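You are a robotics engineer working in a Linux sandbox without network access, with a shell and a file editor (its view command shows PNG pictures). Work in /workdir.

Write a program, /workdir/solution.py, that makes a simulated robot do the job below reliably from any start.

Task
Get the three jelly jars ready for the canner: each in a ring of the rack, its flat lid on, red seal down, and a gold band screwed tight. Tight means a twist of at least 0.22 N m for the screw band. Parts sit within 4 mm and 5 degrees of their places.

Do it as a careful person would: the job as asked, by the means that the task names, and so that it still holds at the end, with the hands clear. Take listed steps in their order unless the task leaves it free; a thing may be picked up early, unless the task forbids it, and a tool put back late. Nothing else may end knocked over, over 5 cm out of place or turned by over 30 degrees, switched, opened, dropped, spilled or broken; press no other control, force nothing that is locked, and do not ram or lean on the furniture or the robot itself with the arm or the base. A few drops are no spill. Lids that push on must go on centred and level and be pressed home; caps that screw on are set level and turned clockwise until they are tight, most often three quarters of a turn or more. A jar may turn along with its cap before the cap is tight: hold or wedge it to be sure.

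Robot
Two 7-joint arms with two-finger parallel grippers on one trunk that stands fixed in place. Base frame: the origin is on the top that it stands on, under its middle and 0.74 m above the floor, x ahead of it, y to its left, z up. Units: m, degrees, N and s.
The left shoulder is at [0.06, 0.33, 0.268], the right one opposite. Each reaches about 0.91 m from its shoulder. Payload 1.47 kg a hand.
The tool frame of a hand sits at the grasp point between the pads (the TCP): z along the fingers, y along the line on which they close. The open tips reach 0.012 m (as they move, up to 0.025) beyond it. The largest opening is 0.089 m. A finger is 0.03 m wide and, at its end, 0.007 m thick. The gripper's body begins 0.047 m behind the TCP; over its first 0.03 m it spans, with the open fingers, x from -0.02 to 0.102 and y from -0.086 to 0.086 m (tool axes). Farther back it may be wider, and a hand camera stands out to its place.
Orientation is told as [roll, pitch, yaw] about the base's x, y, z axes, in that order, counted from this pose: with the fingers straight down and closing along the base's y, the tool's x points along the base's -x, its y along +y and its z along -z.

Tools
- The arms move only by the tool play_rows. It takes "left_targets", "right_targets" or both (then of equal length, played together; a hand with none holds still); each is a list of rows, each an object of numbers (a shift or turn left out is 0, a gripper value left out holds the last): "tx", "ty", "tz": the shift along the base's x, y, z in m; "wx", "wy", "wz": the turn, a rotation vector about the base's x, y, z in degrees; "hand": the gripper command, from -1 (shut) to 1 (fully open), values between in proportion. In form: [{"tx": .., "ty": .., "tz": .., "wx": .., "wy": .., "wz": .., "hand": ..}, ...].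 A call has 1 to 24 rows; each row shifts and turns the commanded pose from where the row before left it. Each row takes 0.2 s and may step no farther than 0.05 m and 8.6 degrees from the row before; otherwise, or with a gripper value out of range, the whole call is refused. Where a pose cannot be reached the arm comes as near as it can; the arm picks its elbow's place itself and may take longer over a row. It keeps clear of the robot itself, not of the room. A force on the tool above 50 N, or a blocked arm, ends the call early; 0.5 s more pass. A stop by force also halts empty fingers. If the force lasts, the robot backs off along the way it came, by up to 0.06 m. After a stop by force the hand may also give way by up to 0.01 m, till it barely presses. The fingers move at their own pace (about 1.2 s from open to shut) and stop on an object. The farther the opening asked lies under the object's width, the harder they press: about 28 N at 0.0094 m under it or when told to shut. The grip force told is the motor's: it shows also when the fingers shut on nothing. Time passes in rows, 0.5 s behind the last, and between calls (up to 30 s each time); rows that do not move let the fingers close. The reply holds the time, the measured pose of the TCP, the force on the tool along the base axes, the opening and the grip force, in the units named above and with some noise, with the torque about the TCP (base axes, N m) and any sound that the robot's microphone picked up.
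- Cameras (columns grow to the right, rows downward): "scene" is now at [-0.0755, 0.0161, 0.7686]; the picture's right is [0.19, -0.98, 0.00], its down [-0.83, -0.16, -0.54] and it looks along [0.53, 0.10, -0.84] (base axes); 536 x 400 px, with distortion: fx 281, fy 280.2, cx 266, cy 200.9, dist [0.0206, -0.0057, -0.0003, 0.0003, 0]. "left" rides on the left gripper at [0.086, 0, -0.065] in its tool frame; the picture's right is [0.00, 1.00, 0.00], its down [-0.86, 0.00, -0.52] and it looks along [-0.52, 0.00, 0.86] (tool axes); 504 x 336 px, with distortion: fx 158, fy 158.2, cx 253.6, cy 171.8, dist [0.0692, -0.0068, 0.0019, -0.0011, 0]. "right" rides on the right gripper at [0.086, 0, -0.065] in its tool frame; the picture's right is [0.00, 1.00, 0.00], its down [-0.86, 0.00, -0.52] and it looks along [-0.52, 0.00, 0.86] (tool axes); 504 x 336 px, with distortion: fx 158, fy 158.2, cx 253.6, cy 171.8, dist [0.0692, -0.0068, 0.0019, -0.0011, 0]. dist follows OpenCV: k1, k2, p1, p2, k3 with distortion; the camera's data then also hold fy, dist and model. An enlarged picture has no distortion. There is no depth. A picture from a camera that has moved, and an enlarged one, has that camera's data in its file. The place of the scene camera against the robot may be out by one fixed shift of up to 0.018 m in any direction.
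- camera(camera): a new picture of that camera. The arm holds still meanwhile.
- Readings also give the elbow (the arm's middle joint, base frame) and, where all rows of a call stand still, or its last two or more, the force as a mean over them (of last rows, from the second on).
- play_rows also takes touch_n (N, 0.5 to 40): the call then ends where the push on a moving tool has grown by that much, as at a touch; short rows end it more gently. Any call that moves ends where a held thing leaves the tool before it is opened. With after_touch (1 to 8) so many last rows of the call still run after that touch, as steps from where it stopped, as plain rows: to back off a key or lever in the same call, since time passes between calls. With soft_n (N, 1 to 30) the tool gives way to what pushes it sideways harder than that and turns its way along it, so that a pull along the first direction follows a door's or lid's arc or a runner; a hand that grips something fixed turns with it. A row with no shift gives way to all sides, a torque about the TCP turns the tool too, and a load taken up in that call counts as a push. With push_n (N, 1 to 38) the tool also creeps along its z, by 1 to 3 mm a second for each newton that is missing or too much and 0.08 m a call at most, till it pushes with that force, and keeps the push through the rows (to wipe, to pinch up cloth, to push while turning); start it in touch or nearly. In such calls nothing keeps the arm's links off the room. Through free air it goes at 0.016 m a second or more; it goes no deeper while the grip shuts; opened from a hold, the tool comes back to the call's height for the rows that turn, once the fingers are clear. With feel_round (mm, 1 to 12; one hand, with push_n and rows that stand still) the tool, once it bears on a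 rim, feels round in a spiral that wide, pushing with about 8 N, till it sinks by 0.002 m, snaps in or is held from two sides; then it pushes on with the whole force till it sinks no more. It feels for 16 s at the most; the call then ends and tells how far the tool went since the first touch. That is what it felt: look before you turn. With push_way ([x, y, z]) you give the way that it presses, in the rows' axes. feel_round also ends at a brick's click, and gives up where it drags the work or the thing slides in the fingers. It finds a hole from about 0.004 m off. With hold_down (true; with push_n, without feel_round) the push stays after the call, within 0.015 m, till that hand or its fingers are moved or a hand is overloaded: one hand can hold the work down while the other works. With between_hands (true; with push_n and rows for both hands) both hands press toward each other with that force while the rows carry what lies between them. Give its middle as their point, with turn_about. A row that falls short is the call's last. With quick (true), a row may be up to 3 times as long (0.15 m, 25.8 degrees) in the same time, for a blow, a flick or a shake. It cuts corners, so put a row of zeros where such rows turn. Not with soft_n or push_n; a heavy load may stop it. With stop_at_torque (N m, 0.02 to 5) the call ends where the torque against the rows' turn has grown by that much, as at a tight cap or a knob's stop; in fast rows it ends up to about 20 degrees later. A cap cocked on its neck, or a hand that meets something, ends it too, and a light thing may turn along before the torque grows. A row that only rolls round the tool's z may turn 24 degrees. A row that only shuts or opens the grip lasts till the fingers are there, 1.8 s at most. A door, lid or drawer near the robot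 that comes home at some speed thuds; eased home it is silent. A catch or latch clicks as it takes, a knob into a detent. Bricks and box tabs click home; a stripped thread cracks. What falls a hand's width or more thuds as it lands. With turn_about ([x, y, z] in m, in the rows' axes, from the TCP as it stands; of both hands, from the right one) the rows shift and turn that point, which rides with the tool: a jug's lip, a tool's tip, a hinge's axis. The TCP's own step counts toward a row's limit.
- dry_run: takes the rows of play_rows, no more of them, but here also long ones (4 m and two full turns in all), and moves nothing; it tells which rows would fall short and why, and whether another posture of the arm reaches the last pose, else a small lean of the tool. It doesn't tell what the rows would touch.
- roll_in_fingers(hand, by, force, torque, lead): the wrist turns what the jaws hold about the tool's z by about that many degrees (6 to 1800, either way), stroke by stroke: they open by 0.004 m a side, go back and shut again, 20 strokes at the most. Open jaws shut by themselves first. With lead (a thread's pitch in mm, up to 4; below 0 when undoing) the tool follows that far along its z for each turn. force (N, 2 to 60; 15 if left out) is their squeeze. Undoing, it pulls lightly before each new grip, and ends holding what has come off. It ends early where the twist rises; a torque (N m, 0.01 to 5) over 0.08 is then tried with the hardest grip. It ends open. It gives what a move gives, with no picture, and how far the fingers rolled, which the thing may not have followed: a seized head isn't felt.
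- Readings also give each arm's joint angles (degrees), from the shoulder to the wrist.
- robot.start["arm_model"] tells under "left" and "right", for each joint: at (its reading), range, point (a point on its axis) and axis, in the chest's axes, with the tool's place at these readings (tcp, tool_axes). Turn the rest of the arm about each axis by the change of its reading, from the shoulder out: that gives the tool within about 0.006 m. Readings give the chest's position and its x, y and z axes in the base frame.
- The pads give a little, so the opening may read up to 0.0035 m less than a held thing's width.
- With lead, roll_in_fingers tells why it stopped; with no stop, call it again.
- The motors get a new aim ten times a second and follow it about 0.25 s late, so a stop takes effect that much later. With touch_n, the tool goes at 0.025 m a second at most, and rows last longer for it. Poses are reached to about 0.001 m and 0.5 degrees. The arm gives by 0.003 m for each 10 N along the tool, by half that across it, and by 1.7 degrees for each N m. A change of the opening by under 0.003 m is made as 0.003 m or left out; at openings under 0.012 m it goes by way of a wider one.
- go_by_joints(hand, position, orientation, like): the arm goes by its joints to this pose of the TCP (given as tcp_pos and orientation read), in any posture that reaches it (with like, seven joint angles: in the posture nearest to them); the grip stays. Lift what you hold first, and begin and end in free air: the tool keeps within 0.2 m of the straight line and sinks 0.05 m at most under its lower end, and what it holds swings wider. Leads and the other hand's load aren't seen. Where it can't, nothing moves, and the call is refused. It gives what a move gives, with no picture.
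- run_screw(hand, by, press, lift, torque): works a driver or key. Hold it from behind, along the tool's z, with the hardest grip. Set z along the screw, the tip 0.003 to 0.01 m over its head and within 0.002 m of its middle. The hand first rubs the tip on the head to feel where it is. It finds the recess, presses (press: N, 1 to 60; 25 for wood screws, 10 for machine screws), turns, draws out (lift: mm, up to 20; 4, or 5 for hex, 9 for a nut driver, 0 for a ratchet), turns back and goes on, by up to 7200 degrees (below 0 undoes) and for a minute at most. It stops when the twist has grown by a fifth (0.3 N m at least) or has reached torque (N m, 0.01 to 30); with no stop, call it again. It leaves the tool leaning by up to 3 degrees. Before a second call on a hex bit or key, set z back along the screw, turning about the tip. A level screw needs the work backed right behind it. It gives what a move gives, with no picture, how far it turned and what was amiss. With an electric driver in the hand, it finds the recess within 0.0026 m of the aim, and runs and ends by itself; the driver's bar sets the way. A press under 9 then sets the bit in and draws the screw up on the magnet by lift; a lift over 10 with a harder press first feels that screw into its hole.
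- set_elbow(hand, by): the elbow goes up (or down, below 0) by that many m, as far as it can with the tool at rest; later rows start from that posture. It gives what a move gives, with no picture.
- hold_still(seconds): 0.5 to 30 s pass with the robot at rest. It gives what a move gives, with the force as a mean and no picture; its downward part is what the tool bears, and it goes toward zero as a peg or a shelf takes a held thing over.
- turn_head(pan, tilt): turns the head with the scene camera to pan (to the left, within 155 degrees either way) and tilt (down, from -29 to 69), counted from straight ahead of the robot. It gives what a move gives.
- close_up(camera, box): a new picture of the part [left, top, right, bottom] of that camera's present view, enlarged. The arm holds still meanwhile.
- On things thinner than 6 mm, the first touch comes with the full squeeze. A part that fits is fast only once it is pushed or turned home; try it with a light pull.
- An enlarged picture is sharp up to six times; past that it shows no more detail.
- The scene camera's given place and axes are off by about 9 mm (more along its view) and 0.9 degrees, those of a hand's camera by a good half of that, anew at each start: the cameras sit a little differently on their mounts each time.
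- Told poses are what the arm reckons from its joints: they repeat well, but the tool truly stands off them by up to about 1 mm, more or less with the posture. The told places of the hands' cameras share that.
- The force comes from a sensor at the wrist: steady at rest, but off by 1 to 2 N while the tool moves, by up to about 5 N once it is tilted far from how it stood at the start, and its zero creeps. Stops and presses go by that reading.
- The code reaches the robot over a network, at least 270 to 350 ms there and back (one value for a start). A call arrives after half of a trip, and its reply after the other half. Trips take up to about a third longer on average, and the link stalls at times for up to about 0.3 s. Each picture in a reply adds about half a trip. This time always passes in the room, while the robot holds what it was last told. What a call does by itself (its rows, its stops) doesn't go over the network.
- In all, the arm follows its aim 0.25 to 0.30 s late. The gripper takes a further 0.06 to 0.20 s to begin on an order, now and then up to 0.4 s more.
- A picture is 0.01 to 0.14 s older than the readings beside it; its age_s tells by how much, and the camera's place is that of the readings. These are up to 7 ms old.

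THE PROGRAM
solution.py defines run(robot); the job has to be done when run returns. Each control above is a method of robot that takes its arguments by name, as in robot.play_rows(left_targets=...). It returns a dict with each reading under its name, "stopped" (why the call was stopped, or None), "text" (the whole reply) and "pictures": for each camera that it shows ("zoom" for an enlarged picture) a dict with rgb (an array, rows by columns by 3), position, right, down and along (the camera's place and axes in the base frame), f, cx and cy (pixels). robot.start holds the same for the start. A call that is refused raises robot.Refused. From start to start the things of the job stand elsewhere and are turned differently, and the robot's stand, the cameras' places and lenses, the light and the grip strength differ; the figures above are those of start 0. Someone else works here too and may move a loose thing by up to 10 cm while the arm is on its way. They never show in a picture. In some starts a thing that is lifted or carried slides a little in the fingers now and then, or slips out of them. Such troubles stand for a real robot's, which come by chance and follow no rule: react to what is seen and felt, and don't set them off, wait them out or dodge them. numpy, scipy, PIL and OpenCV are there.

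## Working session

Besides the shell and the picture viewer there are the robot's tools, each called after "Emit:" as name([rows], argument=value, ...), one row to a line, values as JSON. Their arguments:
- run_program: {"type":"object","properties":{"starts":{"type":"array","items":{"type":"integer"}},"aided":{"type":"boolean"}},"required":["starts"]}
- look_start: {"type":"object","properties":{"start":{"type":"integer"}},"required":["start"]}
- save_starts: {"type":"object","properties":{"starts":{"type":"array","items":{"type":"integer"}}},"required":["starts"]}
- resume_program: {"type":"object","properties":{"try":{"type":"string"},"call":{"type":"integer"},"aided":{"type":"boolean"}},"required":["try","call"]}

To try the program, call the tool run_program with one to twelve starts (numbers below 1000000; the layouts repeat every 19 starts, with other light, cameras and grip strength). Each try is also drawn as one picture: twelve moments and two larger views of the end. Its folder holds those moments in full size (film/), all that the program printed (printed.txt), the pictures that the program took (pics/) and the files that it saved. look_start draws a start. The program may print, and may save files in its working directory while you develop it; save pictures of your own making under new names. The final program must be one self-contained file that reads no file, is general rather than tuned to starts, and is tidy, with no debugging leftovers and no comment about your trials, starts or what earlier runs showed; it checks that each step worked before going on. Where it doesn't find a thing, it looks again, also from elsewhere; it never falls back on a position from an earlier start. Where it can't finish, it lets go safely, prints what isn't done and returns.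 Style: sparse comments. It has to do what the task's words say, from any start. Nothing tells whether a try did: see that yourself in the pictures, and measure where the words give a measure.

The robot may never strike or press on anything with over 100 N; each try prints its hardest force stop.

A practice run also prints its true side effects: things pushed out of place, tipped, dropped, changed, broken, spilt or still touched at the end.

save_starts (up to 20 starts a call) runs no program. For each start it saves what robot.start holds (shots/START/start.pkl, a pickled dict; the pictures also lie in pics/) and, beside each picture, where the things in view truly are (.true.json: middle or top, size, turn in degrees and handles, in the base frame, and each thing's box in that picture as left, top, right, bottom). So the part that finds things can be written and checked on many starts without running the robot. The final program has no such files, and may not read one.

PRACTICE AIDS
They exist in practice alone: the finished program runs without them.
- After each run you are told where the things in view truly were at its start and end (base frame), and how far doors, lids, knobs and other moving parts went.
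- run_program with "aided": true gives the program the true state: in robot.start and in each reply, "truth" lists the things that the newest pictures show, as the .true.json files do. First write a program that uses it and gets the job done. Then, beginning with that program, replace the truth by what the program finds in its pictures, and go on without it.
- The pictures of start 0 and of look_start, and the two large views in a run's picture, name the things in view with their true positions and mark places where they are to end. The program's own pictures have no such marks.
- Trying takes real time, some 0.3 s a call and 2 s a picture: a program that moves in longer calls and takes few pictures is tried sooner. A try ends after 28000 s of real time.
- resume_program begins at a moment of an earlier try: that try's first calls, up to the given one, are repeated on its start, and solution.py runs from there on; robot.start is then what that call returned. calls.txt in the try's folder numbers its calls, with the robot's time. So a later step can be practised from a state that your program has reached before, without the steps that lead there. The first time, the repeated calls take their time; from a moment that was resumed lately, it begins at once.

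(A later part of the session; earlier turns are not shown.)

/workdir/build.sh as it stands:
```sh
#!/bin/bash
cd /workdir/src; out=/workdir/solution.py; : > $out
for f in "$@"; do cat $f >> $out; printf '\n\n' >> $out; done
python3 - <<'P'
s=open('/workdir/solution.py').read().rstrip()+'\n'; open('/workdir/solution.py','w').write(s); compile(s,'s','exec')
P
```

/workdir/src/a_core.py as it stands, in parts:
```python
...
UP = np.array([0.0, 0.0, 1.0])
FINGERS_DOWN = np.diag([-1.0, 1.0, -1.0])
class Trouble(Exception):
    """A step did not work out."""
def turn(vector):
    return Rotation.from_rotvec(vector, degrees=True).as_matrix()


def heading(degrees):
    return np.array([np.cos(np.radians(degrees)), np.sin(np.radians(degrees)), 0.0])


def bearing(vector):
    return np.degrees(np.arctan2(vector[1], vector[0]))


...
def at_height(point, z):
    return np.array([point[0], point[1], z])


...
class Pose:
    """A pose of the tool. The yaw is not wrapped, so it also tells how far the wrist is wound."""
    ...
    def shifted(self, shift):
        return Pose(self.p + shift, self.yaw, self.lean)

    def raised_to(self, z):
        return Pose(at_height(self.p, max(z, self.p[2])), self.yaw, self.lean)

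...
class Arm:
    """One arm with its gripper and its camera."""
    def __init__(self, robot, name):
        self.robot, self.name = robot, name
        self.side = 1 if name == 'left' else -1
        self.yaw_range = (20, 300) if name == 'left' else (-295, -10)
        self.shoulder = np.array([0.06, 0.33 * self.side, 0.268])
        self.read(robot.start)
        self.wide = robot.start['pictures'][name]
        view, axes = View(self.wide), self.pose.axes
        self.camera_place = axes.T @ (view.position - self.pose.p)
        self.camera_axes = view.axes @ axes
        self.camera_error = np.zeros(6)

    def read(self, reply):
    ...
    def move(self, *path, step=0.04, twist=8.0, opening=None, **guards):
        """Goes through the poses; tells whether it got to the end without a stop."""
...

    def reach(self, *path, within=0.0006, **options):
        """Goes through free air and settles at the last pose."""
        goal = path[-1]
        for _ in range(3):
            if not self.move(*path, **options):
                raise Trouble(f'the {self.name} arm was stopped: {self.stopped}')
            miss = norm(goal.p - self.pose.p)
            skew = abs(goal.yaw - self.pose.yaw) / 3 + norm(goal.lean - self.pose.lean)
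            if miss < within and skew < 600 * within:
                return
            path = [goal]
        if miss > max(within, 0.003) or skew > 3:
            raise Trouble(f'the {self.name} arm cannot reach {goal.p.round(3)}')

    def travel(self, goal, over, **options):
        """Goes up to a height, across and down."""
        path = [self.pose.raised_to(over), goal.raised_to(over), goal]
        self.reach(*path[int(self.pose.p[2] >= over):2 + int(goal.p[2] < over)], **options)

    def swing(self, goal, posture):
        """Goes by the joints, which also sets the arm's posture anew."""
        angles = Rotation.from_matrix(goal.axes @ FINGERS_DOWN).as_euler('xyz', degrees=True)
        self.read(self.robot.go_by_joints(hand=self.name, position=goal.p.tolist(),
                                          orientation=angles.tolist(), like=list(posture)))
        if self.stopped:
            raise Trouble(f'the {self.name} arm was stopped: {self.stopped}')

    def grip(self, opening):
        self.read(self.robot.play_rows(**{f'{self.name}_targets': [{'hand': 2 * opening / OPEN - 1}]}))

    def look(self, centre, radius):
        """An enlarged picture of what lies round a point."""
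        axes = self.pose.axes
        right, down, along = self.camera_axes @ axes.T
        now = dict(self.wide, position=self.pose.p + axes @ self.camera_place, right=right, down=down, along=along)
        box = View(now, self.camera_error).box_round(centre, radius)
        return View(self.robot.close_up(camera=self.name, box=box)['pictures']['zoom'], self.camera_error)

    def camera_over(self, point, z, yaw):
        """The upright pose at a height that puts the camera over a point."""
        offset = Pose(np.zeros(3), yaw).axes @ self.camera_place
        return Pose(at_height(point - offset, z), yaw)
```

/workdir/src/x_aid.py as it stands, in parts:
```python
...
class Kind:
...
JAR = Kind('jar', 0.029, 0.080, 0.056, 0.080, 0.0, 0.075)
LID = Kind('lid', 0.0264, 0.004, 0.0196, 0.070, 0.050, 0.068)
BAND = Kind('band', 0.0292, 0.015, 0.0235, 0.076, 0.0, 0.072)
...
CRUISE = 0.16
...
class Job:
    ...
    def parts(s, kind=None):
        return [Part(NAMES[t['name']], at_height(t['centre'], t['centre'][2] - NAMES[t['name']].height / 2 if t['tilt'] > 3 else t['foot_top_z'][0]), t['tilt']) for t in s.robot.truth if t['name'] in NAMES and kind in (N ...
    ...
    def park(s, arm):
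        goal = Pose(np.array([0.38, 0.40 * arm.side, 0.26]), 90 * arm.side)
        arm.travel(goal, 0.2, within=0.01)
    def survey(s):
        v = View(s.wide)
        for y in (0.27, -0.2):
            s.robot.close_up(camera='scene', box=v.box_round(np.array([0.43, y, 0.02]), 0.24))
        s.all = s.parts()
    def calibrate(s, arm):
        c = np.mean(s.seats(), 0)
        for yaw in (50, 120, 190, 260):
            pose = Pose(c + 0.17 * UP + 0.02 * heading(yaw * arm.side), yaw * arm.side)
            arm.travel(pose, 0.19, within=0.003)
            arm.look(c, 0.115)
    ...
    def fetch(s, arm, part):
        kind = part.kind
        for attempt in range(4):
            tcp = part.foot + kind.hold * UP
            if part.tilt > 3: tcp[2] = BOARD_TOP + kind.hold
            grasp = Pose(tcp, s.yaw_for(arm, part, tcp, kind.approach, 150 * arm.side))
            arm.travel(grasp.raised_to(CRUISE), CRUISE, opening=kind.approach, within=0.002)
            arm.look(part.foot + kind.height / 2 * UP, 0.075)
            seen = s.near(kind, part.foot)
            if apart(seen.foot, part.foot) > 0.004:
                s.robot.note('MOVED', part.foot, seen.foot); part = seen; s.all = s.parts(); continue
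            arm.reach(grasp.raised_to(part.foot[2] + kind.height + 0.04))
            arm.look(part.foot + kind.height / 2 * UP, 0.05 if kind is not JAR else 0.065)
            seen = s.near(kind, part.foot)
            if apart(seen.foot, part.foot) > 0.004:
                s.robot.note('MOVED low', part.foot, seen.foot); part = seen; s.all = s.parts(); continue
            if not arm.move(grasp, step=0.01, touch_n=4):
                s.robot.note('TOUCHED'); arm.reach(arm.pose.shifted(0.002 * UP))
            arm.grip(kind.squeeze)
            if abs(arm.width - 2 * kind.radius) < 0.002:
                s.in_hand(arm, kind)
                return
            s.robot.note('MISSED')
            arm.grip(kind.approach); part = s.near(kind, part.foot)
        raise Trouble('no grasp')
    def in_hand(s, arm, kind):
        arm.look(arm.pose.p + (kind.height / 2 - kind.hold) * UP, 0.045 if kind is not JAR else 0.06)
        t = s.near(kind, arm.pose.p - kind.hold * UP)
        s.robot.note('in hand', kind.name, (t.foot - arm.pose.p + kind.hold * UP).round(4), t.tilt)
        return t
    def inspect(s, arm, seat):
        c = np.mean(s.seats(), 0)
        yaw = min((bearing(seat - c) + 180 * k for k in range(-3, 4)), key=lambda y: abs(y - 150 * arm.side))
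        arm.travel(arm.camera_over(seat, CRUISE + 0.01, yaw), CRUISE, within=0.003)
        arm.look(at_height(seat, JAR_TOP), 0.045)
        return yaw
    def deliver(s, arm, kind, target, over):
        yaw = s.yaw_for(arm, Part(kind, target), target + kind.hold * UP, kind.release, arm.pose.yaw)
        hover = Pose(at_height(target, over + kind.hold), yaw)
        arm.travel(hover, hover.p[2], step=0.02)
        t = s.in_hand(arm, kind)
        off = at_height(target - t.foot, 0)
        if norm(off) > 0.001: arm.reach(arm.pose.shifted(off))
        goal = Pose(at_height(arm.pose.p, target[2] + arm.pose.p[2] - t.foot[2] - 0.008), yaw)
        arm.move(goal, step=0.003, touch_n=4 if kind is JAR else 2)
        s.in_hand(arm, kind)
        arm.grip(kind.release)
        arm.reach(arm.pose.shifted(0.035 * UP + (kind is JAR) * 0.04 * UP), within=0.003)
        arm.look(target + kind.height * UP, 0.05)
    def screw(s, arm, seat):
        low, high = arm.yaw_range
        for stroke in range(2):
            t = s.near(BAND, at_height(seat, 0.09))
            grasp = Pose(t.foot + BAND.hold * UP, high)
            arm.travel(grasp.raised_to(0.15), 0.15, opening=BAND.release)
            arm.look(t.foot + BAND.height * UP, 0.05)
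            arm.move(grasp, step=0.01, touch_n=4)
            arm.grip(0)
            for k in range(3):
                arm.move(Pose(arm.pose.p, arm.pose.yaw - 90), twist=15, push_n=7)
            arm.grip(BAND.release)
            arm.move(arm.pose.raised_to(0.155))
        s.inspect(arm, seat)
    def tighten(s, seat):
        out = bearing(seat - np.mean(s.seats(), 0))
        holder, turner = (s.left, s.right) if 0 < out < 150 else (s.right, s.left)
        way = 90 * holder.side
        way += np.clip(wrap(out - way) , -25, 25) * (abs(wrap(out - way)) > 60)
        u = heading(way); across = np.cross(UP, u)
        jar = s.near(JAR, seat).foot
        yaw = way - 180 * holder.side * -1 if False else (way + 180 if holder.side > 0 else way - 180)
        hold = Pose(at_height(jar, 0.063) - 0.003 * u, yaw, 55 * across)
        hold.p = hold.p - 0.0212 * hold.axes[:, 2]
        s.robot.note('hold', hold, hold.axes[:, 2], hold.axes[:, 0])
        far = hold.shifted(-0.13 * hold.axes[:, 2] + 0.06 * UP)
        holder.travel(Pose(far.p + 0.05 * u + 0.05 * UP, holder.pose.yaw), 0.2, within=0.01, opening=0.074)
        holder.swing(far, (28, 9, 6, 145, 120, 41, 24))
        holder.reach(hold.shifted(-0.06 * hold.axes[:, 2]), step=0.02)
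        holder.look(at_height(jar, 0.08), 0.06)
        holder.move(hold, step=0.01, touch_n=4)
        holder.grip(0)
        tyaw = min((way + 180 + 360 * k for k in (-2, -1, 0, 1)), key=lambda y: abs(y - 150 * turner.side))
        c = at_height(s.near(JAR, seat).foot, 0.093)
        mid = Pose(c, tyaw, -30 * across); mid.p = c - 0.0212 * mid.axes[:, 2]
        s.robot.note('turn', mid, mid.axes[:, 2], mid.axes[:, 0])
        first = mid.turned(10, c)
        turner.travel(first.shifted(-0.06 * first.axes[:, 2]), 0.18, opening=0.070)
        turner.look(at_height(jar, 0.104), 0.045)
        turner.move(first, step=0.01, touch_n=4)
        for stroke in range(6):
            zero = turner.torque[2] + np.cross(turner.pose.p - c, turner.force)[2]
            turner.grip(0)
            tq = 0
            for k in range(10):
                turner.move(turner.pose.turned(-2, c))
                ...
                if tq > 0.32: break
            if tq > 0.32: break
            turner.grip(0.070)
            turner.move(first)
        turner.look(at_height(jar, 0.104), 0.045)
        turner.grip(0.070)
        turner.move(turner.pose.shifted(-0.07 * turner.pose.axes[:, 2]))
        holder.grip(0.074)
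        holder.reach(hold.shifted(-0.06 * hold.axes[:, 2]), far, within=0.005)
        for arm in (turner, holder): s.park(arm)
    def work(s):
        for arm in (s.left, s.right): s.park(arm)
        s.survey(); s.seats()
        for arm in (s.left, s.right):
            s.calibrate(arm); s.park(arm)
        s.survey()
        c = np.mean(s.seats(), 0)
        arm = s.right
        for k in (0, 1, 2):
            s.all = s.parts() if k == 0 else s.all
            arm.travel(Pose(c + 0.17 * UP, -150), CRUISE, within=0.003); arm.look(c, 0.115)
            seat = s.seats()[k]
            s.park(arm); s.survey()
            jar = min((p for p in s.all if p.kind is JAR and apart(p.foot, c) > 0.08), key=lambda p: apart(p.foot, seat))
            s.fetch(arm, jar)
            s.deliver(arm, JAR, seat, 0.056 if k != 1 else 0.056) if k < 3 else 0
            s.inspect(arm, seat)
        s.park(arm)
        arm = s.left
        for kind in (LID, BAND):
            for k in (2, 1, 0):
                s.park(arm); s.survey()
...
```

Emit:
resume_program(try="011_start0", call=40, aided=true)

```text
start 0: the program ran to its end; ended at 149 s after 34 calls; force stops 0; side effects: jelly jar is still touched; picture: runs/013_start0/film.png
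truly, at the start (base frame, m): jelly jar middle [0.537, -0.018, 0.052], turned -171.0 degrees; flat lid middle [0.485, 0.175, 0.03], turned 90.0 degrees; jelly jar middle [0.343, -0.17, 0.052], turned -164.0 degrees; flat lid middle [0.485, 0.243, 0.03], turned 90.0 degrees; jelly jar middle [0.497, -0.231, 0.052], turned 101.0 degrees; flat lid middle [0.485, 0.311, 0.03], turned 90.0 degrees; screw band middle [0.549, 0.097, 0.02], turned -7.0 degrees; screw band middle [0.385, 0.243, 0.02], turned 90.0 degrees; screw band middle [0.319, 0.348, 0.02], turned -133.0 degrees; canning rack middle [0.4, 0.025, 0.03], turned 90.0 degrees; leaflet middle [0.16, 0.028, 0.133], turned 90.0 degrees; parts board middle [0.43, 0.025, 0.014], turned 90.0 degrees
truly, at the end (base frame, m): jelly jar middle [0.427, 0.066, 0.096], turned -171.0 degrees; flat lid middle [0.485, 0.175, 0.03], turned 90.0 degrees; jelly jar middle [0.343, -0.17, 0.052], turned -164.0 degrees; flat lid middle [0.485, 0.243, 0.03], turned 90.0 degrees; jelly jar middle [0.497, -0.231, 0.052], turned 101.0 degrees; flat lid middle [0.485, 0.311, 0.03], turned 90.0 degrees; screw band middle [0.549, 0.097, 0.02], turned -7.0 degrees; screw band middle [0.385, 0.243, 0.02], turned 90.0 degrees; screw band middle [0.319, 0.348, 0.02], turned -133.0 degrees; canning rack middle [0.399, 0.024, 0.03], turned 90.0 degrees; parts board middle [0.43, 0.025, 0.014], turned 90.0 degrees; leaflet middle [0.16, 0.028, 0.133], turned 90.0 degrees
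right 0.058 Pose(p=array([0.4264, 0.0712, 0.112 ]), yaw=np.float64(-175.1), lean=array([ 0.09963453,  0.00854169, -0.        ]))
0.0015 0 [ -1.4   0.2 -35.6] 0.0764 [ 0.2 -0.1 -2.3] jar [0.425, 0.071, 0.06] t0
0.0015 90 [ -0.2  -0.9 -35.7] 0.0763 [ 0.  0. -2.] jar [0.426, 0.07, 0.06] t0
0.0025 0 [ -3.6   0.2 -35.7] 0.0763 [ 0.  -0.3 -1.7] jar [0.423, 0.071, 0.06] t0
0.0025 90 [  0.8  -2.2 -35.8] 0.0762 [ 0.1  0.1 -1.9] jar [0.427, 0.069, 0.06] t0
0.0035 0 [ -3.2  -0.2 -12.3] 0.0997 [ 0.1 -0.1 -2.8] jar [0.423, 0.071, 0.083] t0
0.0035 90 [  0.9  -3.1 -35.8] 0.0762 [ 0.2  0.  -1.6] jar [0.427, 0.068, 0.06] t0
0.005 0 [ -4.1  -0.9 -12. ] 0.1 [ 0.3  0.  -2.4] jar [0.422, 0.07, 0.084] t0
0.005 90 [  0.4  -4.1 -11.8] 0.1002 [ 0.1  0.1 -2.5] jar [0.427, 0.067, 0.084] t0
```

Emit:
resume_program(try="011_start0", call=118, aided=true)

```text
start 0: the program ran to its end; ended at 323 s after 63 calls; force stops 0; side effects: none; picture: runs/014_start0/film.png
truly, at the start (base frame, m): jelly jar middle [0.537, -0.018, 0.052], turned -171.0 degrees; flat lid middle [0.485, 0.175, 0.03], turned 90.0 degrees; jelly jar middle [0.343, -0.17, 0.052], turned -164.0 degrees; flat lid middle [0.485, 0.243, 0.03], turned 90.0 degrees; jelly jar middle [0.497, -0.231, 0.052], turned 101.0 degrees; flat lid middle [0.485, 0.311, 0.03], turned 90.0 degrees; screw band middle [0.549, 0.097, 0.02], turned -7.0 degrees; screw band middle [0.385, 0.243, 0.02], turned 90.0 degrees; screw band middle [0.319, 0.348, 0.02], turned -133.0 degrees; canning rack middle [0.4, 0.025, 0.03], turned 90.0 degrees; leaflet middle [0.16, 0.028, 0.133], turned 90.0 degrees; parts board middle [0.43, 0.025, 0.014], turned 90.0 degrees
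truly, at the end (base frame, m): jelly jar middle [0.427, 0.071, 0.06], turned -171.0 degrees; flat lid middle [0.423, -0.022, 0.101], turned 100.0 degrees; jelly jar middle [0.348, 0.026, 0.06], turned -164.0 degrees; flat lid middle [0.485, 0.243, 0.03], turned 90.0 degrees; jelly jar middle [0.427, -0.021, 0.06], turned 13.0 degrees; flat lid middle [0.485, 0.311, 0.03], turned 90.0 degrees; screw band middle [0.549, 0.097, 0.02], turned -7.0 degrees; screw band middle [0.385, 0.243, 0.02], turned 90.0 degrees; screw band middle [0.319, 0.348, 0.02], turned -133.0 degrees; canning rack middle [0.4, 0.025, 0.03], turned 90.0 degrees; parts board middle [0.43, 0.025, 0.014], turned 90.0 degrees; leaflet middle [0.16, 0.028, 0.133], turned 90.0 degrees
left 0.052 Pose(p=array([ 0.4273, -0.0206,  0.1333]), yaw=np.float64(110.19999999999999), lean=array([-0.0938493 , -0.03452982,  0.        ]))
0.0012 0 [  0.2   0.8 -12.2] 0.1211 [0.5 0.7 0.9] lid [0.427, -0.02, 0.104] t0 | jar [0.427, -0.02, 0.06] t0
    open lid [0.427, -0.02, 0.1] t0 | jar [0.427, -0.021, 0.06] t0
0.0012 90 [ -0.8  -0.1 -13.4] 0.1199 [-0.1 -0.1 -2.1] lid [0.427, -0.021, 0.1] t0 | jar [0.427, -0.021, 0.06] t0
    open lid [0.427, -0.021, 0.1] t0 | jar [0.427, -0.022, 0.06] t0
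0.002 0 [ -0.2   1.4 -13.1] 0.1202 [ 0.3  0.  -2.2] lid [0.427, -0.019, 0.1] t0 | jar [0.428, -0.02, 0.06] t0
    open lid [0.427, -0.019, 0.1] t0 | jar [0.428, -0.02, 0.06] t0
0.002 90 [ -2.3  -0.4 -14.3] 0.119 [-0.1  0.2 -2.6] lid [0.425, -0.022, 0.1] t0 | jar [0.426, -0.022, 0.06] t0
    open lid [0.426, -0.022, 0.1] t0 | jar [0.426, -0.022, 0.06] t0
0.003 0 [-1.6  2.9 -9.7] 0.1236 [ 0.3 -0.5  0.5] lid [0.426, -0.017, 0.103] t1 | jar [0.426, -0.021, 0.06] t0
    open lid [0.426, -0.017, 0.101] t3 | jar [0.426, -0.021, 0.06] t0
0.003 90 [ -2.2  -1.2 -10.2] 0.1231 [-0.4  0.3  1. ] lid [0.425, -0.022, 0.103] t3 | jar [0.428, -0.02, 0.06] t0
    open lid [0.425, -0.022, 0.101] t3 | jar [0.428, -0.02, 0.06] t0
0.004 0 [ -0.7   3.9 -10. ] 0.1233 [-0.1  0.   0.6] lid [0.427, -0.018, 0.102] t0 | jar [0.425, -0.021, 0.06] t0
    open lid [0.427, -0.018, 0.101] t4 | jar [0.425, -0.021, 0.06] t0
0.004 90 [ -3.1  -1.9 -10.5] 0.1228 [-0.6 -0.1  1.6] lid [0.424, -0.021, 0.103] t4 | jar [0.428, -0.021, 0.06] t0
    open lid [0.423, -0.021, 0.101] t4 | jar [0.428, -0.021, 0.06] t0
```

Emit:
resume_program(try="011_start0", call=191, aided=true)

```text
start 0: the program crashed; ended at 426 s after 51 calls; force stops 0; side effects: jelly band is still touched; picture: runs/015_start0/film.png
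truly, at the start (base frame, m): jelly jar middle [0.537, -0.018, 0.052], turned -171.0 degrees; flat lid middle [0.485, 0.175, 0.03], turned 90.0 degrees; jelly jar middle [0.343, -0.17, 0.052], turned -164.0 degrees; flat lid middle [0.485, 0.243, 0.03], turned 90.0 degrees; jelly jar middle [0.497, -0.231, 0.052], turned 101.0 degrees; flat lid middle [0.485, 0.311, 0.03], turned 90.0 degrees; screw band middle [0.549, 0.097, 0.02], turned -7.0 degrees; screw band middle [0.385, 0.243, 0.02], turned 90.0 degrees; screw band middle [0.319, 0.348, 0.02], turned -133.0 degrees; canning rack middle [0.4, 0.025, 0.03], turned 90.0 degrees; leaflet middle [0.16, 0.028, 0.133], turned 90.0 degrees; parts board middle [0.43, 0.025, 0.014], turned 90.0 degrees
truly, at the end (base frame, m): jelly jar middle [0.428, 0.071, 0.06], turned -171.0 degrees; flat lid middle [0.424, -0.017, 0.101], turned 118.0 degrees; jelly jar middle [0.349, 0.026, 0.06], turned -164.0 degrees; flat lid middle [0.349, 0.027, 0.1], turned 158.0 degrees; jelly jar middle [0.426, -0.02, 0.06], turned 25.0 degrees; flat lid middle [0.428, 0.072, 0.1], turned 171.0 degrees; screw band middle [0.447, 0.004, 0.082], turned -37.0 degrees; screw band middle [0.385, 0.243, 0.02], turned 90.0 degrees; screw band middle [0.319, 0.348, 0.02], turned -133.0 degrees; canning rack middle [0.401, 0.025, 0.03], turned 90.0 degrees; parts board middle [0.43, 0.025, 0.014], turned 90.0 degrees; leaflet middle [0.16, 0.028, 0.133], turned 90.0 degrees
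left 0.0584 Pose(p=array([ 0.4267, -0.0208,  0.1371]), yaw=np.float64(130.30017453314673), lean=array([ 0.0878544 ,  0.20562481, -0.        ]))
0.0012 0 [ -0.4   0.6 -20.2] 0.1169 [ 0.6 -0.1  0.6] lid [0.426, -0.02, 0.1] t0 | jar [0.427, -0.02, 0.06] t0 | band [0.427, -0.02, 0.101] t0
    open lid [0.426, -0.02, 0.1] t0 | jar [0.427, -0.02, 0.06] t0 | band [0.427, -0.02, 0.101] t0
0.0012 90 [ -0.3  -0.8 -20.6] 0.1165 [0.5 0.1 0.4] lid [0.427, -0.022, 0.1] t0 | jar [0.427, -0.022, 0.06] t0 | band [0.427, -0.022, 0.101] t0
    open lid [0.427, -0.022, 0.1] t0 | jar [0.427, -0.022, 0.06] t0 | band [0.427, -0.022, 0.101] t0
0.002 0 [ -1.1   1.2 -12.4] 0.1247 [ 0.2 -0.1  0.4] lid [0.427, -0.023, 0.1] t0 | jar [0.427, -0.022, 0.06] t0 | band [0.426, -0.02, 0.109] t0
    open lid [0.428, -0.022, 0.1] t0 | jar [0.427, -0.022, 0.06] t0 | band [0.435, -0.021, 0.101] t37
0.002 90 [ -1.4  -0.5 -11.8] 0.1253 [2.4 0.7 1. ] lid [0.422, -0.018, 0.106] t11 | jar [0.424, -0.021, 0.061] t1 | band [0.429, -0.014, 0.108] t36
    open lid [0.426, -0.021, 0.1] t0 | jar [0.425, -0.021, 0.06] t0 | band [0.432, -0.017, 0.101] t37
0.003 0 [ -2.3   2.2 -10.3] 0.1268 [ 1.5  0.5 -0.2] lid [0.424, -0.018, 0.108] t1 | jar [0.425, -0.021, 0.06] t1 | band [0.43, -0.014, 0.109] t38
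    open lid [0.426, -0.021, 0.1] t0 | jar [0.425, -0.021, 0.06] t0 | band [0.432, -0.015, 0.101] t39
0.003 90 [ -2.6  -1.6 -10. ] 0.1271 [1.4 1.6 0.1] lid [0.423, -0.021, 0.109] t2 | jar [0.425, -0.022, 0.061] t1 | band [0.432, -0.015, 0.11] t43
    open lid [0.425, -0.022, 0.1] t0 | jar [0.425, -0.022, 0.06] t0 | band [0.434, -0.016, 0.101] t40
0.004 0 [ -2.    3.1 -14.3] 0.1228 [ 0.2 -0.5  0.7] lid [0.423, -0.016, 0.102] t2 | jar [0.426, -0.02, 0.06] t0 | band [0.441, 0.0, 0.094] t65
    open lid [0.424, -0.017, 0.101] t4 | jar [0.426, -0.02, 0.06] t0
Traceback (most recent call last):
  File "solution.py", line 247, in run
    t=[t for t in a.last['truth'] if t['name']==('flat lid' if lid else 'screw band') and apart(t['centre'],P.p)<0.03][0]
      ~~~~~~~~~~~~~~~~~~~~~~~~~~~~~~~~~~~~~~~~~~~~~~~~~~~~~~~~~~~~~~~~~~~~~~~~~~~~~~~~~~~~~~~~~~~~~~~~~~~~~~~~~~~~~~~~^^^
IndexError: list index out of range
```

```bash
cd /workdir && python3 - <<'E'
s=open('src/a_core.py').read()
s=s.replace("""        self.shoulder = np.array([0.06, 0.33 * self.side, 0.268])
        self.read(robot.start)
""","""        self.model = {key: np.array(value) for key, value in robot.start['arm_model'][name].items()}
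        self.chest = np.array(robot.start['chest position'])
        self.read(robot.start)
""")
a=s.index("    def swing(self"); b=s.index("    def grip(self")
s=s[:a]+'''    def tool_at(self, angles):
        place, axes = np.zeros(3), np.eye(3)
        spins = turn(self.model['axis'] * (angles - self.model['at'])[:, None])
        for point, spin in zip(self.model['point'], spins):
            place, axes = place + axes @ (point - spin @ point), axes @ spin
        return self.chest + place + axes @ self.model['tcp'], axes @ self.model['tool_axes'].T

    def posture(self, pose):
        """Joint angles with the elbow up and the shoulder's bulge turned away from the leaflet, or None."""
        wrist = pose.p - 0.25 * pose.axes[:, 2] - self.chest - self.model['point'][0]
        shoulder = max(45, 12 - self.side * bearing(wrist))

        def miss(angles):
            place, axes = self.tool_at(angles)
            skew = Rotation.from_matrix(axes @ pose.axes.T).as_rotvec()
            return np.r_[100 * (place - pose.p), 20 * skew, 0.01 * (angles[0] - shoulder)]

        low, high = self.model['range'].T + [[3], [-3]]
        low[5] = 5
        roll = 1.5 * norm(pose.lean) * (abs(pose.yaw) > 180)
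        first = [shoulder, 0, -10, 130, roll, 55, self.side * pose.yaw - 145 - roll]
        fit = least_squares(miss, np.clip(first, low + 1, high - 1), bounds=(low, high), x_scale=30, max_nfev=60)
        return fit.x if norm(fit.fun[:6]) < 0.05 else None

    def swing(self, goal, over=0.19):
        """Takes the empty hand to a pose by the joints, above a height, which also undoes any drift of the elbow."""
        posture = self.posture(goal.raised_to(over))
        if posture is None:
            raise Trouble(f'the {self.name} arm cannot reach {goal.p.round(3)}')
        if self.pose.p[2] < over - 0.005:
            self.reach(self.pose.raised_to(over), within=0.005)
        angles = Rotation.from_matrix(goal.axes @ FINGERS_DOWN).as_euler('xyz', degrees=True)
        self.read(self.robot.go_by_joints(hand=self.name, position=goal.raised_to(over).p.tolist(),
                                          orientation=angles.tolist(), like=posture.tolist()))
        if self.stopped:
            raise Trouble(f'the {self.name} arm was stopped: {self.stopped}')

'''+s[b:]
s=s.replace("within=0.0006","within=0.001")
open('src/a_core.py','w').write(s)
E
cat > t.py <<'E'
import sys,pickle,time; sys.path.insert(0,'src')
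from a_core import *
np.set_printoptions(precision=3,suppress=True,linewidth=200)
class R: start=pickle.load(open('shots/0/start.pkl','rb'))
L,Rr=Arm(R,'left'),Arm(R,'right')
def sh(a,P,tag=''):
    t=time.time(); q=a.posture(P); print(a.name,tag,P.p,P.yaw,None if q is None else q.round(0),round(time.time()-t,2))
for a in (L,Rr):
    s=a.side
    for p in [(0.38,0.40*s,0.26),(0.587,-0.073,0.19),(0.585,0.038,0.19),(0.427,-0.021,0.19),(0.35,0.025,0.19),(0.26,0.025,0.19),(0.29,0.29*s,0.035),(0.29,0.29*s,0.19),(0.5,0.41*s,0.19)]:
        for y in a.yaw_range: sh(a,Pose(np.array(p),y))
for holder,turner,jar,way in ((L,Rr,(0.427,0.071),90),(Rr,L,(0.427,-0.021),-90),(Rr,L,(0.3475,0.025),-115),(Rr,L,(0.3475,0.025),-105)):
    u=heading(way); across=np.cross(UP,u)
    hold = Pose(at_height(jar, 0.063) - 0.003 * u, way+180*holder.side, 55 * across); hold.p = hold.p - 0.0212 * hold.axes[:, 2]
    sh(holder,hold,'hold'); sh(holder,hold.shifted(-0.05*hold.axes[:,2]),'back'); sh(holder,hold.shifted(-0.05*hold.axes[:,2]).raised_to(0.19),'up'); sh(holder,hold.raised_to(0.19),'straight up');  sh(holder,hold.shifted(-0.08*hold.axes[:,2]).raised_to(0.16),'up2')
    tyaw = min((way + 180 + 360 * k for k in (-2, -1, 0, 1)), key=lambda y: abs(y - 150 * turner.side))
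    c=at_height(jar,0.093); mid = Pose(c, tyaw, -30 * across); mid.p = c - 0.0212 * mid.axes[:, 2]
    sh(turner,mid,'turn'); sh(turner,mid.shifted(-0.06*mid.axes[:,2]).raised_to(0.19),'turn up')
E
python3 t.py
```

```text
left  [0.38 0.4  0.26] 20 [  45.  -44.  -44.  137.  -30.   79. -144.] 0.02
left  [0.38 0.4  0.26] 300 [ 45. -44. -44. 137. -30.  79. 136.] 0.02
left  [ 0.587 -0.073  0.19 ] 20 [  49.   44.  -21.   62.   15.   76. -129.] 0.02
left  [ 0.587 -0.073  0.19 ] 300 [ 49.  44. -21.  62.  15.  76. 151.] 0.02
left  [0.585 0.038 0.19 ] 20 [  45.   28.  -20.   87.   10.   67. -137.] 0.02
left  [0.585 0.038 0.19 ] 300 [ 45.  28. -20.  87.  10.  67. 143.] 0.02
left  [ 0.427 -0.021  0.19 ] 20 [  56.    9.  -13.  112.    2.   59. -118.] 0.01
left  [ 0.427 -0.021  0.19 ] 300 [ 56.   9. -13. 112.   2.  59. 162.] 0.01
left  [0.35  0.025 0.19 ] 20 [  58.   -7.  -12.  131.   -2.   56. -112.] 0.01
left  [0.35  0.025 0.19 ] 300 [ 58.  -7. -12. 131.  -2.  56. 168.] 0.01
left  [0.26  0.025 0.19 ] 20 [  69.  -18.  -11.  141.   -4.   56. -100.] 0.01
left  [0.26  0.025 0.19 ] 300 [ 41. -18.  15. 141.   6.  56. 172.] 0.01
left  [0.29  0.29  0.035] 20 [  45.  -27.  -48.  174.  -41.   31. -124.] 0.02
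left  [0.29  0.29  0.035] 300 [ 45. -27. -48. 174. -41.  31. 156.] 0.02
left  [0.29 0.29 0.19] 20 [  45.  -57.  -31.  161.  -26.   74. -125.] 0.02
left  [0.29 0.29 0.19] 300 [ 45. -57. -31. 161. -26.  74. 155.] 0.02
left  [0.5  0.41 0.19] 20 [  45.   -3.  -55.  125.   -3.   56. -168.] 0.01
left  [0.5  0.41 0.19] 300 [ 45.  -3. -55. 125.  -3.  56. 112.] 0.01
right  [ 0.38 -0.4   0.26] -295 [ 45. -44. -44. 137. -30.  79. 131.] 0.02
right  [ 0.38 -0.4   0.26] -10 [  45.  -44.  -44.  137.  -30.   79. -154.] 0.03
right  [ 0.587 -0.073  0.19 ] -295 [ 45.  26. -23.  91.  11.  65. 134.] 0.02
right  [ 0.587 -0.073  0.19 ] -10 [  45.   26.  -23.   91.   11.   65. -151.] 0.02
right  [0.585 0.038 0.19 ] -295 [ 47.  38. -18.  72.  11.  72. 144.] 0.02
right  [0.585 0.038 0.19 ] -10 [  47.   38.  -18.   72.   11.   72. -141.] 0.02
right  [ 0.427 -0.021  0.19 ] -295 [ 52.   4. -12. 118.   1.  57. 154.] 0.01
right  [ 0.427 -0.021  0.19 ] -10 [  52.    4.  -12.  118.    1.   57. -131.] 0.01
right  [0.35  0.025 0.19 ] -295 [ 63.   0. -12. 123.   0.  57. 166.] 0.01
right  [0.35  0.025 0.19 ] -10 [  63.    0.  -12.  123.    0.   57. -119.] 0.01
right  [0.26  0.025 0.19 ] -295 None 0.02
right  [0.26  0.025 0.19 ] -10 [  73.   -9.  -12.  133.   -2.   56. -108.] 0.01
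right  [ 0.29  -0.29   0.035] -295 [ 45. -27. -48. 174. -41.  31. 151.] 0.02
right  [ 0.29  -0.29   0.035] -10 [  45.  -27.  -48.  174.  -41.   31. -134.] 0.02
right  [ 0.29 -0.29  0.19] -295 [ 45. -57. -31. 161. -26.  74. 150.] 0.02
right  [ 0.29 -0.29  0.19] -10 [  45.  -57.  -31.  161.  -26.   74. -135.] 0.02
right  [ 0.5  -0.41  0.19] -295 [ 45.  -3. -55. 125.  -3.  56. 107.] 0.01
right  [ 0.5  -0.41  0.19] -10 [  69.   -9.  -77.  125.  -11.   57. -172.] 0.02
left hold [0.427 0.085 0.075] 270 [ 45.  15. -32. 141.  88.  60.  32.] 0.02
left back [0.427 0.126 0.104] 270 [ 45.   8. -39. 143.  79.  62.  35.] 0.01
left up [0.427 0.126 0.19 ] 270 [ 45.  -9. -38. 144.  64.  57.  53.] 0.01
left straight up [0.427 0.085 0.19 ] 270 [ 45.  -7. -31. 143.  69.  54.  54.] 0.01
left up2 [0.427 0.151 0.16 ] 270 [ 45.  -4. -43. 144.  65.  60.  46.] 0.01
right turn [0.427 0.06  0.111] -90 [ 48.  13.  -5. 127.  53.  29. -92.] 0.01
right turn up [0.427 0.03  0.19 ] -90 [ 45.   1.  -7. 129.  41.  38. -82.] 0.01
right hold [ 0.427 -0.035  0.075] -270 [ 45.  16. -24. 138.  93.  55.  34.] 0.01
right back [ 0.427 -0.076  0.104] -270 [ 45.   9. -31. 142.  85.  57.  37.] 0.01
right up [ 0.427 -0.076  0.19 ] -270 [ 45.  -6. -30. 142.  71.  53.  54.] 0.01
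right straight up [ 0.427 -0.035  0.19 ] -270 [ 45.  -4. -24. 140.  76.  50.  55.] 0.01
right up2 [ 0.427 -0.101  0.16 ] -270 [ 45.  -3. -34. 143.  72.  56.  47.] 0.01
left turn [ 0.427 -0.01   0.111] 90 [ 45.   9.  -7. 133.  54.  31. -98.] 0.01
left turn up [0.427 0.02  0.19 ] 90 [ 45.  -4. -13. 134.  40.  40. -87.] 0.01
right hold [0.341 0.012 0.075] -295 [ 51.   4.  -4. 152. 150.  33.  15.] 0.01
right back [ 0.324 -0.025  0.104] -295 [ 46.  -9.  -1. 160. 144.  29.  20.] 0.01
right up [ 0.324 -0.025  0.19 ] -295 [ 46. -26.   5. 160. 122.  16.  50.] 0.01
right straight up [0.341 0.012 0.19 ] -295 [ 51. -16.   1. 151. 130.  14.  42.] 0.01
right up2 [ 0.314 -0.047  0.16 ] -295 [ 45. -26.   2. 164. 128.  20.  40.] 0.01
left turn [0.352 0.035 0.111] 65 [  45.   -0.  -11.  142.   46.   44. -116.] 0.01
left turn up [0.365 0.062 0.19 ] 65 [  45.  -11.  -17.  138.   33.   55. -107.] 0.01
right hold [0.344 0.011 0.075] -285 [ 45.   5.  -3. 151. 131.  37.  22.] 0.01
right back [ 0.333 -0.028  0.104] -285 [ 45.  -7.  -7. 159. 122.  35.  29.] 0.01
right up [ 0.333 -0.028  0.19 ] -285 [ 45. -25.  -3. 160. 101.  26.  57.] 0.01
right straight up [0.344 0.011 0.19 ] -285 [ 45. -17.   1. 153. 108.  25.  53.] 0.01
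right up2 [ 0.327 -0.052  0.16 ] -285 [ 45. -24.  -8. 164. 104.  29.  48.] 0.01
left turn [0.35  0.035 0.111] 75 [  45.   -3.   -9.  146.   50.   37. -110.] 0.01
left turn up [0.358 0.064 0.19 ] 75 [ 45. -16. -16. 144.  34.  48. -98.] 0.01
```

```bash
cd /workdir && python3 - <<'E'
s=open('src/a_core.py').read()
s=s.replace("self.yaw_range = (20, 300) if name == 'left' else (-295, -10)","self.yaw_range = sorted((25 * self.side, 285 * self.side))")
open('src/a_core.py','w').write(s)
s=open('src/x_aid.py').read()
s=s.replace("arm.travel(goal, 0.2, within=0.01)","arm.swing(goal)")
s=s.replace("arm.travel(pose, 0.19, within=0.003)","arm.swing(pose)")
s=s.replace("arm.travel(grasp.raised_to(CRUISE), CRUISE, opening=kind.approach, within=0.002)","arm.swing(grasp); arm.reach(grasp.raised_to(CRUISE), opening=kind.approach, within=0.002)")
s=s.replace("arm.travel(arm.camera_over(seat, CRUISE + 0.01, yaw), CRUISE, within=0.003)","arm.swing(arm.camera_over(seat, 0.17, yaw), 0.17)")
s=s.replace("arm.travel(grasp.raised_to(0.15), 0.15, opening=BAND.release)","arm.swing(grasp, 0.165); arm.reach(grasp.raised_to(0.15), opening=BAND.release)")
s=s.replace("arm.move(Pose(arm.pose.p, arm.pose.yaw - 90), twist=15, push_n=7)","arm.move(Pose(arm.pose.p, arm.pose.yaw - (high - low) / 3), twist=15, push_n=7)")
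s=s.replace("arm.move(arm.pose.raised_to(0.155))","arm.move(arm.pose.raised_to(0.17))")
a=s.index("        far = hold.shifted"); b=s.index("        holder.look(")
s=s[:a]+"""        back = hold.shifted(-0.05 * hold.axes[:, 2])
        holder.swing(back)
        holder.reach(back, step=0.02, opening=0.074)
"""+s[b:]
s=s.replace("turner.travel(first.shifted(-0.06 * first.axes[:, 2]), 0.18, opening=0.070)","turner.swing(first.shifted(-0.06 * first.axes[:, 2])); turner.reach(first.shifted(-0.05 * first.axes[:, 2]), opening=0.070)")
s=s.replace("holder.reach(hold.shifted(-0.06 * hold.axes[:, 2]), far, within=0.005)","holder.reach(back, within=0.005)")
s=s.replace("arm.travel(Pose(c + 0.17 * UP, -150), CRUISE, within=0.003); arm.look(c, 0.115)","arm.swing(Pose(c + 0.17 * UP, -150)); arm.look(c, 0.115)")
s=s.replace("""            s.all = s.parts() if k == 0 else s.all
""","")
s=s.replace("""            s.park(arm); s.survey()
            jar = min""","""            jar = min""")
s=s.replace("""            s.inspect(arm, seat)
        s.park(arm)
        arm = s.left
        for kind in (LID, BAND):
            for k in (2, 1, 0):
                s.park(arm); s.survey()
""","""            s.inspect(arm, seat); s.all = s.parts()
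            s.park(arm); s.survey()
        for kind in (LID, BAND):
            for k in (2, 1, 0):
                s.park(arm); s.survey()
""")
s=s.replace("LID = Kind('lid', 0.0264, 0.004, 0.0196,","LID = Kind('lid', 0.0264, 0.004, 0.021,")
s=s.replace("""        t = s.in_hand(arm, kind)
        off =""","""        t = s.in_hand(arm, kind)
        off =""")
open('src/x_aid.py','w').write(s)
E
./build.sh a_core.py x_aid.py z_dbg.py
```

```text
(no output)
```

Emit:
run_program(starts=[1,2,3,9,14,18], aided=true)

```text
start 1: the program ran to its end; ended at 692 s after 399 calls; force stops 0; side effects: none; picture: runs/016_start1/film.png
truly, at the start (base frame, m): jelly jar middle [0.381, -0.118, 0.052], turned -10.0 degrees; flat lid middle [0.485, 0.175, 0.03], turned 90.0 degrees; jelly jar middle [0.318, -0.257, 0.052], turned 169.0 degrees; flat lid middle [0.485, 0.243, 0.03], turned 90.0 degrees; jelly jar middle [0.5, -0.2, 0.052], turned -78.0 degrees; flat lid middle [0.485, 0.311, 0.03], turned 90.0 degrees; screw band middle [0.57, 0.056, 0.02], turned -176.0 degrees; screw band middle [0.353, 0.233, 0.02], turned -73.0 degrees; screw band middle [0.475, 0.392, 0.008], turned 106.0 degrees; canning rack middle [0.4, 0.025, 0.03], turned 90.0 degrees; parts board middle [0.43, 0.025, 0.014], turned 90.0 degrees; leaflet middle [0.17, 0.025, 0.133], turned 90.0 degrees
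truly, at the end (base frame, m): jelly jar middle [0.429, 0.069, 0.06], turned -76.0 degrees; flat lid middle [0.429, -0.023, 0.1], turned 26.0 degrees; jelly jar middle [0.429, -0.023, 0.06], turned 179.0 degrees; flat lid middle [0.35, 0.024, 0.1], turned 89.0 degrees; jelly jar middle [0.35, 0.024, 0.06], turned -146.0 degrees; flat lid middle [0.429, 0.069, 0.1], turned -57.0 degrees; screw band middle [0.429, -0.023, 0.096], turned 1.0 degrees; screw band middle [0.35, 0.024, 0.096], turned 146.0 degrees; screw band middle [0.429, 0.069, 0.096], turned -96.0 degrees; canning rack middle [0.402, 0.024, 0.03], turned 90.0 degrees

start 2: the program ran to its end; ended at 734 s after 394 calls; force stops 0; side effects: none; picture: runs/016_start2/film.png
truly, at the start (base frame, m): jelly jar middle [0.398, -0.183, 0.052], turned 170.0 degrees; flat lid middle [0.485, 0.175, 0.03], turned 90.0 degrees; jelly jar middle [0.511, -0.129, 0.052], turned 91.0 degrees; flat lid middle [0.485, 0.243, 0.03], turned 90.0 degrees; jelly jar middle [0.453, -0.294, 0.052], turned -129.0 degrees; flat lid middle [0.485, 0.311, 0.03], turned 90.0 degrees; screw band middle [0.542, 0.025, 0.02], turned 166.0 degrees; screw band middle [0.405, 0.279, 0.02], turned -145.0 degrees; screw band middle [0.405, 0.377, 0.014], turned 46.0 degrees; canning rack middle [0.4, 0.025, 0.03], turned 90.0 degrees; parts board middle [0.43, 0.025, 0.014], turned 90.0 degrees; leaflet middle [0.163, 0.037, 0.133], turned 91.0 degrees
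truly, at the end (base frame, m): jelly jar middle [0.349, 0.023, 0.06], turned 102.0 degrees; flat lid middle [0.429, -0.023, 0.1], turned 24.0 degrees; jelly jar middle [0.429, 0.069, 0.06], turned 38.0 degrees; flat lid middle [0.349, 0.023, 0.1], turned 83.0 degrees; jelly jar middle [0.429, -0.023, 0.06], turned 89.0 degrees; flat lid middle [0.429, 0.069, 0.1], turned 98.0 degrees; screw band middle [0.429, -0.023, 0.096], turned -26.0 degrees; screw band middle [0.349, 0.023, 0.096], turned 89.0 degrees; screw band middle [0.429, 0.069, 0.096], turned -133.0 degrees; canning rack middle [0.401, 0.024, 0.03], turned 90.0 degrees

start 3: the program ran to its end; ended at 139 s after 87 calls; force stops 0; side effects: none; picture: runs/016_start3/film.png
truly, at the start (base frame, m): jelly jar middle [0.36, -0.135, 0.052], turned 78.0 degrees; flat lid middle [0.485, 0.175, 0.03], turned 90.0 degrees; jelly jar middle [0.291, -0.252, 0.052], turned 115.0 degrees; flat lid middle [0.485, 0.243, 0.03], turned 90.0 degrees; jelly jar middle [0.455, -0.231, 0.052], turned -51.0 degrees; flat lid middle [0.485, 0.311, 0.03], turned 90.0 degrees; screw band middle [0.585, 0.038, 0.018], turned 111.0 degrees; screw band middle [0.385, 0.243, 0.02], turned 90.0 degrees; screw band middle [0.396, 0.373, 0.015], turned 27.0 degrees; canning rack middle [0.4, 0.025, 0.03], turned 90.0 degrees; leaflet middle [0.159, 0.039, 0.133], turned 89.0 degrees; parts board middle [0.43, 0.025, 0.014], turned 90.0 degrees
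truly, at the end (base frame, m): jelly jar middle [0.426, 0.071, 0.06], turned 76.0 degrees; flat lid middle [0.485, 0.175, 0.03], turned 90.0 degrees; jelly jar middle [0.298, -0.227, 0.052], turned 114.0 degrees; flat lid middle [0.485, 0.243, 0.03], turned 90.0 degrees; jelly jar middle [0.348, 0.025, 0.06], turned -51.0 degrees; flat lid middle [0.485, 0.311, 0.03], turned 90.0 degrees; screw band middle [0.585, 0.038, 0.018], turned 111.0 degrees; screw band middle [0.385, 0.243, 0.02], turned 90.0 degrees; screw band middle [0.396, 0.373, 0.015], turned 27.0 degrees; canning rack middle [0.4, 0.025, 0.03], turned 90.0 degrees; leaflet middle [0.159, 0.039, 0.133], turned 89.0 degrees; parts board middle [0.43, 0.025, 0.014], turned 90.0 degrees; yellow t-shirt middle [-0.074, -0.136, 0.035], its own corners (two of the hem, then the upper outer ends) [[-0.098, -0.076, 0.001], [-0.051, -0.127, 0.001], [-0.085, -0.242, 0.001], [-0.113, -0.161, 0.001]], the middle of its top edge [-0.095, -0.152, 0.077], 17% lying open
TROUBLE the right arm was stopped: stopped in row 6 (right hand): the held thing left the tool; the commanded pose is now the measured one

start 9: the program ran to its end; ended at 726 s after 422 calls; force stops 0; side effects: none; picture: runs/016_start9/film.png
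truly, at the start (base frame, m): jelly jar middle [0.301, -0.282, 0.052], turned 166.0 degrees; flat lid middle [0.485, 0.175, 0.03], turned 90.0 degrees; jelly jar middle [0.409, -0.284, 0.052], turned 76.0 degrees; flat lid middle [0.485, 0.243, 0.03], turned 90.0 degrees; jelly jar middle [0.514, -0.172, 0.052], turned -19.0 degrees; flat lid middle [0.485, 0.311, 0.03], turned 90.0 degrees; screw band middle [0.587, -0.073, 0.018], turned 109.0 degrees; screw band middle [0.363, 0.216, 0.02], turned -74.0 degrees; screw band middle [0.456, 0.397, 0.008], turned -90.0 degrees; parts board middle [0.43, 0.025, 0.014], turned 90.0 degrees; canning rack middle [0.4, 0.025, 0.03], turned 90.0 degrees; leaflet middle [0.163, 0.007, 0.133], turned 92.0 degrees
truly, at the end (base frame, m): jelly jar middle [0.346, 0.024, 0.06], turned 87.0 degrees; flat lid middle [0.424, -0.029, 0.101], turned 72.0 degrees; jelly jar middle [0.423, -0.024, 0.06], turned -24.0 degrees; flat lid middle [0.28, 0.021, 0.014], turned 144.0 degrees; jelly jar middle [0.427, 0.069, 0.06], turned -58.0 degrees; flat lid middle [0.483, 0.0, 0.022], turned 7.0 degrees; screw band middle [0.394, 0.034, 0.049], turned 112.0 degrees; screw band middle [0.346, 0.024, 0.096], turned 124.0 degrees; screw band middle [0.427, 0.069, 0.096], turned 47.0 degrees; canning rack middle [0.398, 0.024, 0.03], turned 89.0 degrees

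start 14: the program ran to its end; ended at 688 s after 395 calls; force stops 0; side effects: none; picture: runs/016_start14/film.png
truly, at the start (base frame, m): jelly jar middle [0.319, -0.144, 0.052], turned 95.0 degrees; flat lid middle [0.485, 0.175, 0.03], turned 90.0 degrees; jelly jar middle [0.369, -0.283, 0.052], turned -2.0 degrees; flat lid middle [0.485, 0.243, 0.03], turned 90.0 degrees; jelly jar middle [0.533, -0.227, 0.052], turned -170.0 degrees; flat lid middle [0.485, 0.311, 0.03], turned 90.0 degrees; screw band middle [0.55, 0.058, 0.02], turned 58.0 degrees; screw band middle [0.293, 0.304, 0.02], turned -60.0 degrees; screw band middle [0.364, 0.401, 0.008], turned -143.0 degrees; canning rack middle [0.4, 0.025, 0.03], turned 90.0 degrees; parts board middle [0.43, 0.025, 0.014], turned 90.0 degrees; leaflet middle [0.162, -0.02, 0.133], turned 89.0 degrees
truly, at the end (base frame, m): jelly jar middle [0.427, 0.07, 0.06], turned 26.0 degrees; flat lid middle [0.428, -0.022, 0.1], turned 26.0 degrees; jelly jar middle [0.348, 0.024, 0.06], turned -70.0 degrees; flat lid middle [0.348, 0.024, 0.1], turned 87.0 degrees; jelly jar middle [0.428, -0.022, 0.06], turned -158.0 degrees; flat lid middle [0.428, 0.07, 0.1], turned 101.0 degrees; screw band middle [0.428, -0.022, 0.096], turned -135.0 degrees; screw band middle [0.348, 0.024, 0.096], turned 137.0 degrees; screw band middle [0.427, 0.07, 0.096], turned 5.0 degrees; canning rack middle [0.4, 0.025, 0.03], turned 90.0 degrees

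start 18: the program ran to its end; ended at 731 s after 401 calls; force stops 0; side effects: none; picture: runs/016_start18/film.png
truly, at the start (base frame, m): jelly jar middle [0.36, -0.135, 0.052], turned 78.0 degrees; flat lid middle [0.485, 0.175, 0.03], turned 90.0 degrees; jelly jar middle [0.337, -0.243, 0.052], turned -60.0 degrees; flat lid middle [0.485, 0.243, 0.03], turned 90.0 degrees; jelly jar middle [0.496, -0.232, 0.052], turned 2.0 degrees; flat lid middle [0.485, 0.311, 0.03], turned 90.0 degrees; screw band middle [0.556, 0.184, 0.02], turned 5.0 degrees; screw band middle [0.504, 0.393, 0.008], turned -59.0 degrees; screw band middle [0.286, 0.288, 0.02], turned 87.0 degrees; canning rack middle [0.4, 0.025, 0.03], turned 90.0 degrees; parts board middle [0.43, 0.025, 0.014], turned 90.0 degrees; leaflet middle [0.17, 0.025, 0.133], turned 90.0 degrees
truly, at the end (base frame, m): jelly jar middle [0.43, 0.07, 0.06], turned 11.0 degrees; flat lid middle [0.429, -0.023, 0.1], turned 76.0 degrees; jelly jar middle [0.35, 0.024, 0.06], turned -128.0 degrees; flat lid middle [0.35, 0.024, 0.1], turned 87.0 degrees; jelly jar middle [0.429, -0.023, 0.06], turned 14.0 degrees; flat lid middle [0.43, 0.069, 0.1], turned 106.0 degrees; screw band middle [0.429, -0.023, 0.096], turned -177.0 degrees; screw band middle [0.43, 0.07, 0.096], turned 100.0 degrees; screw band middle [0.35, 0.024, 0.096], turned -76.0 degrees; canning rack middle [0.402, 0.024, 0.03], turned 90.0 degrees
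```

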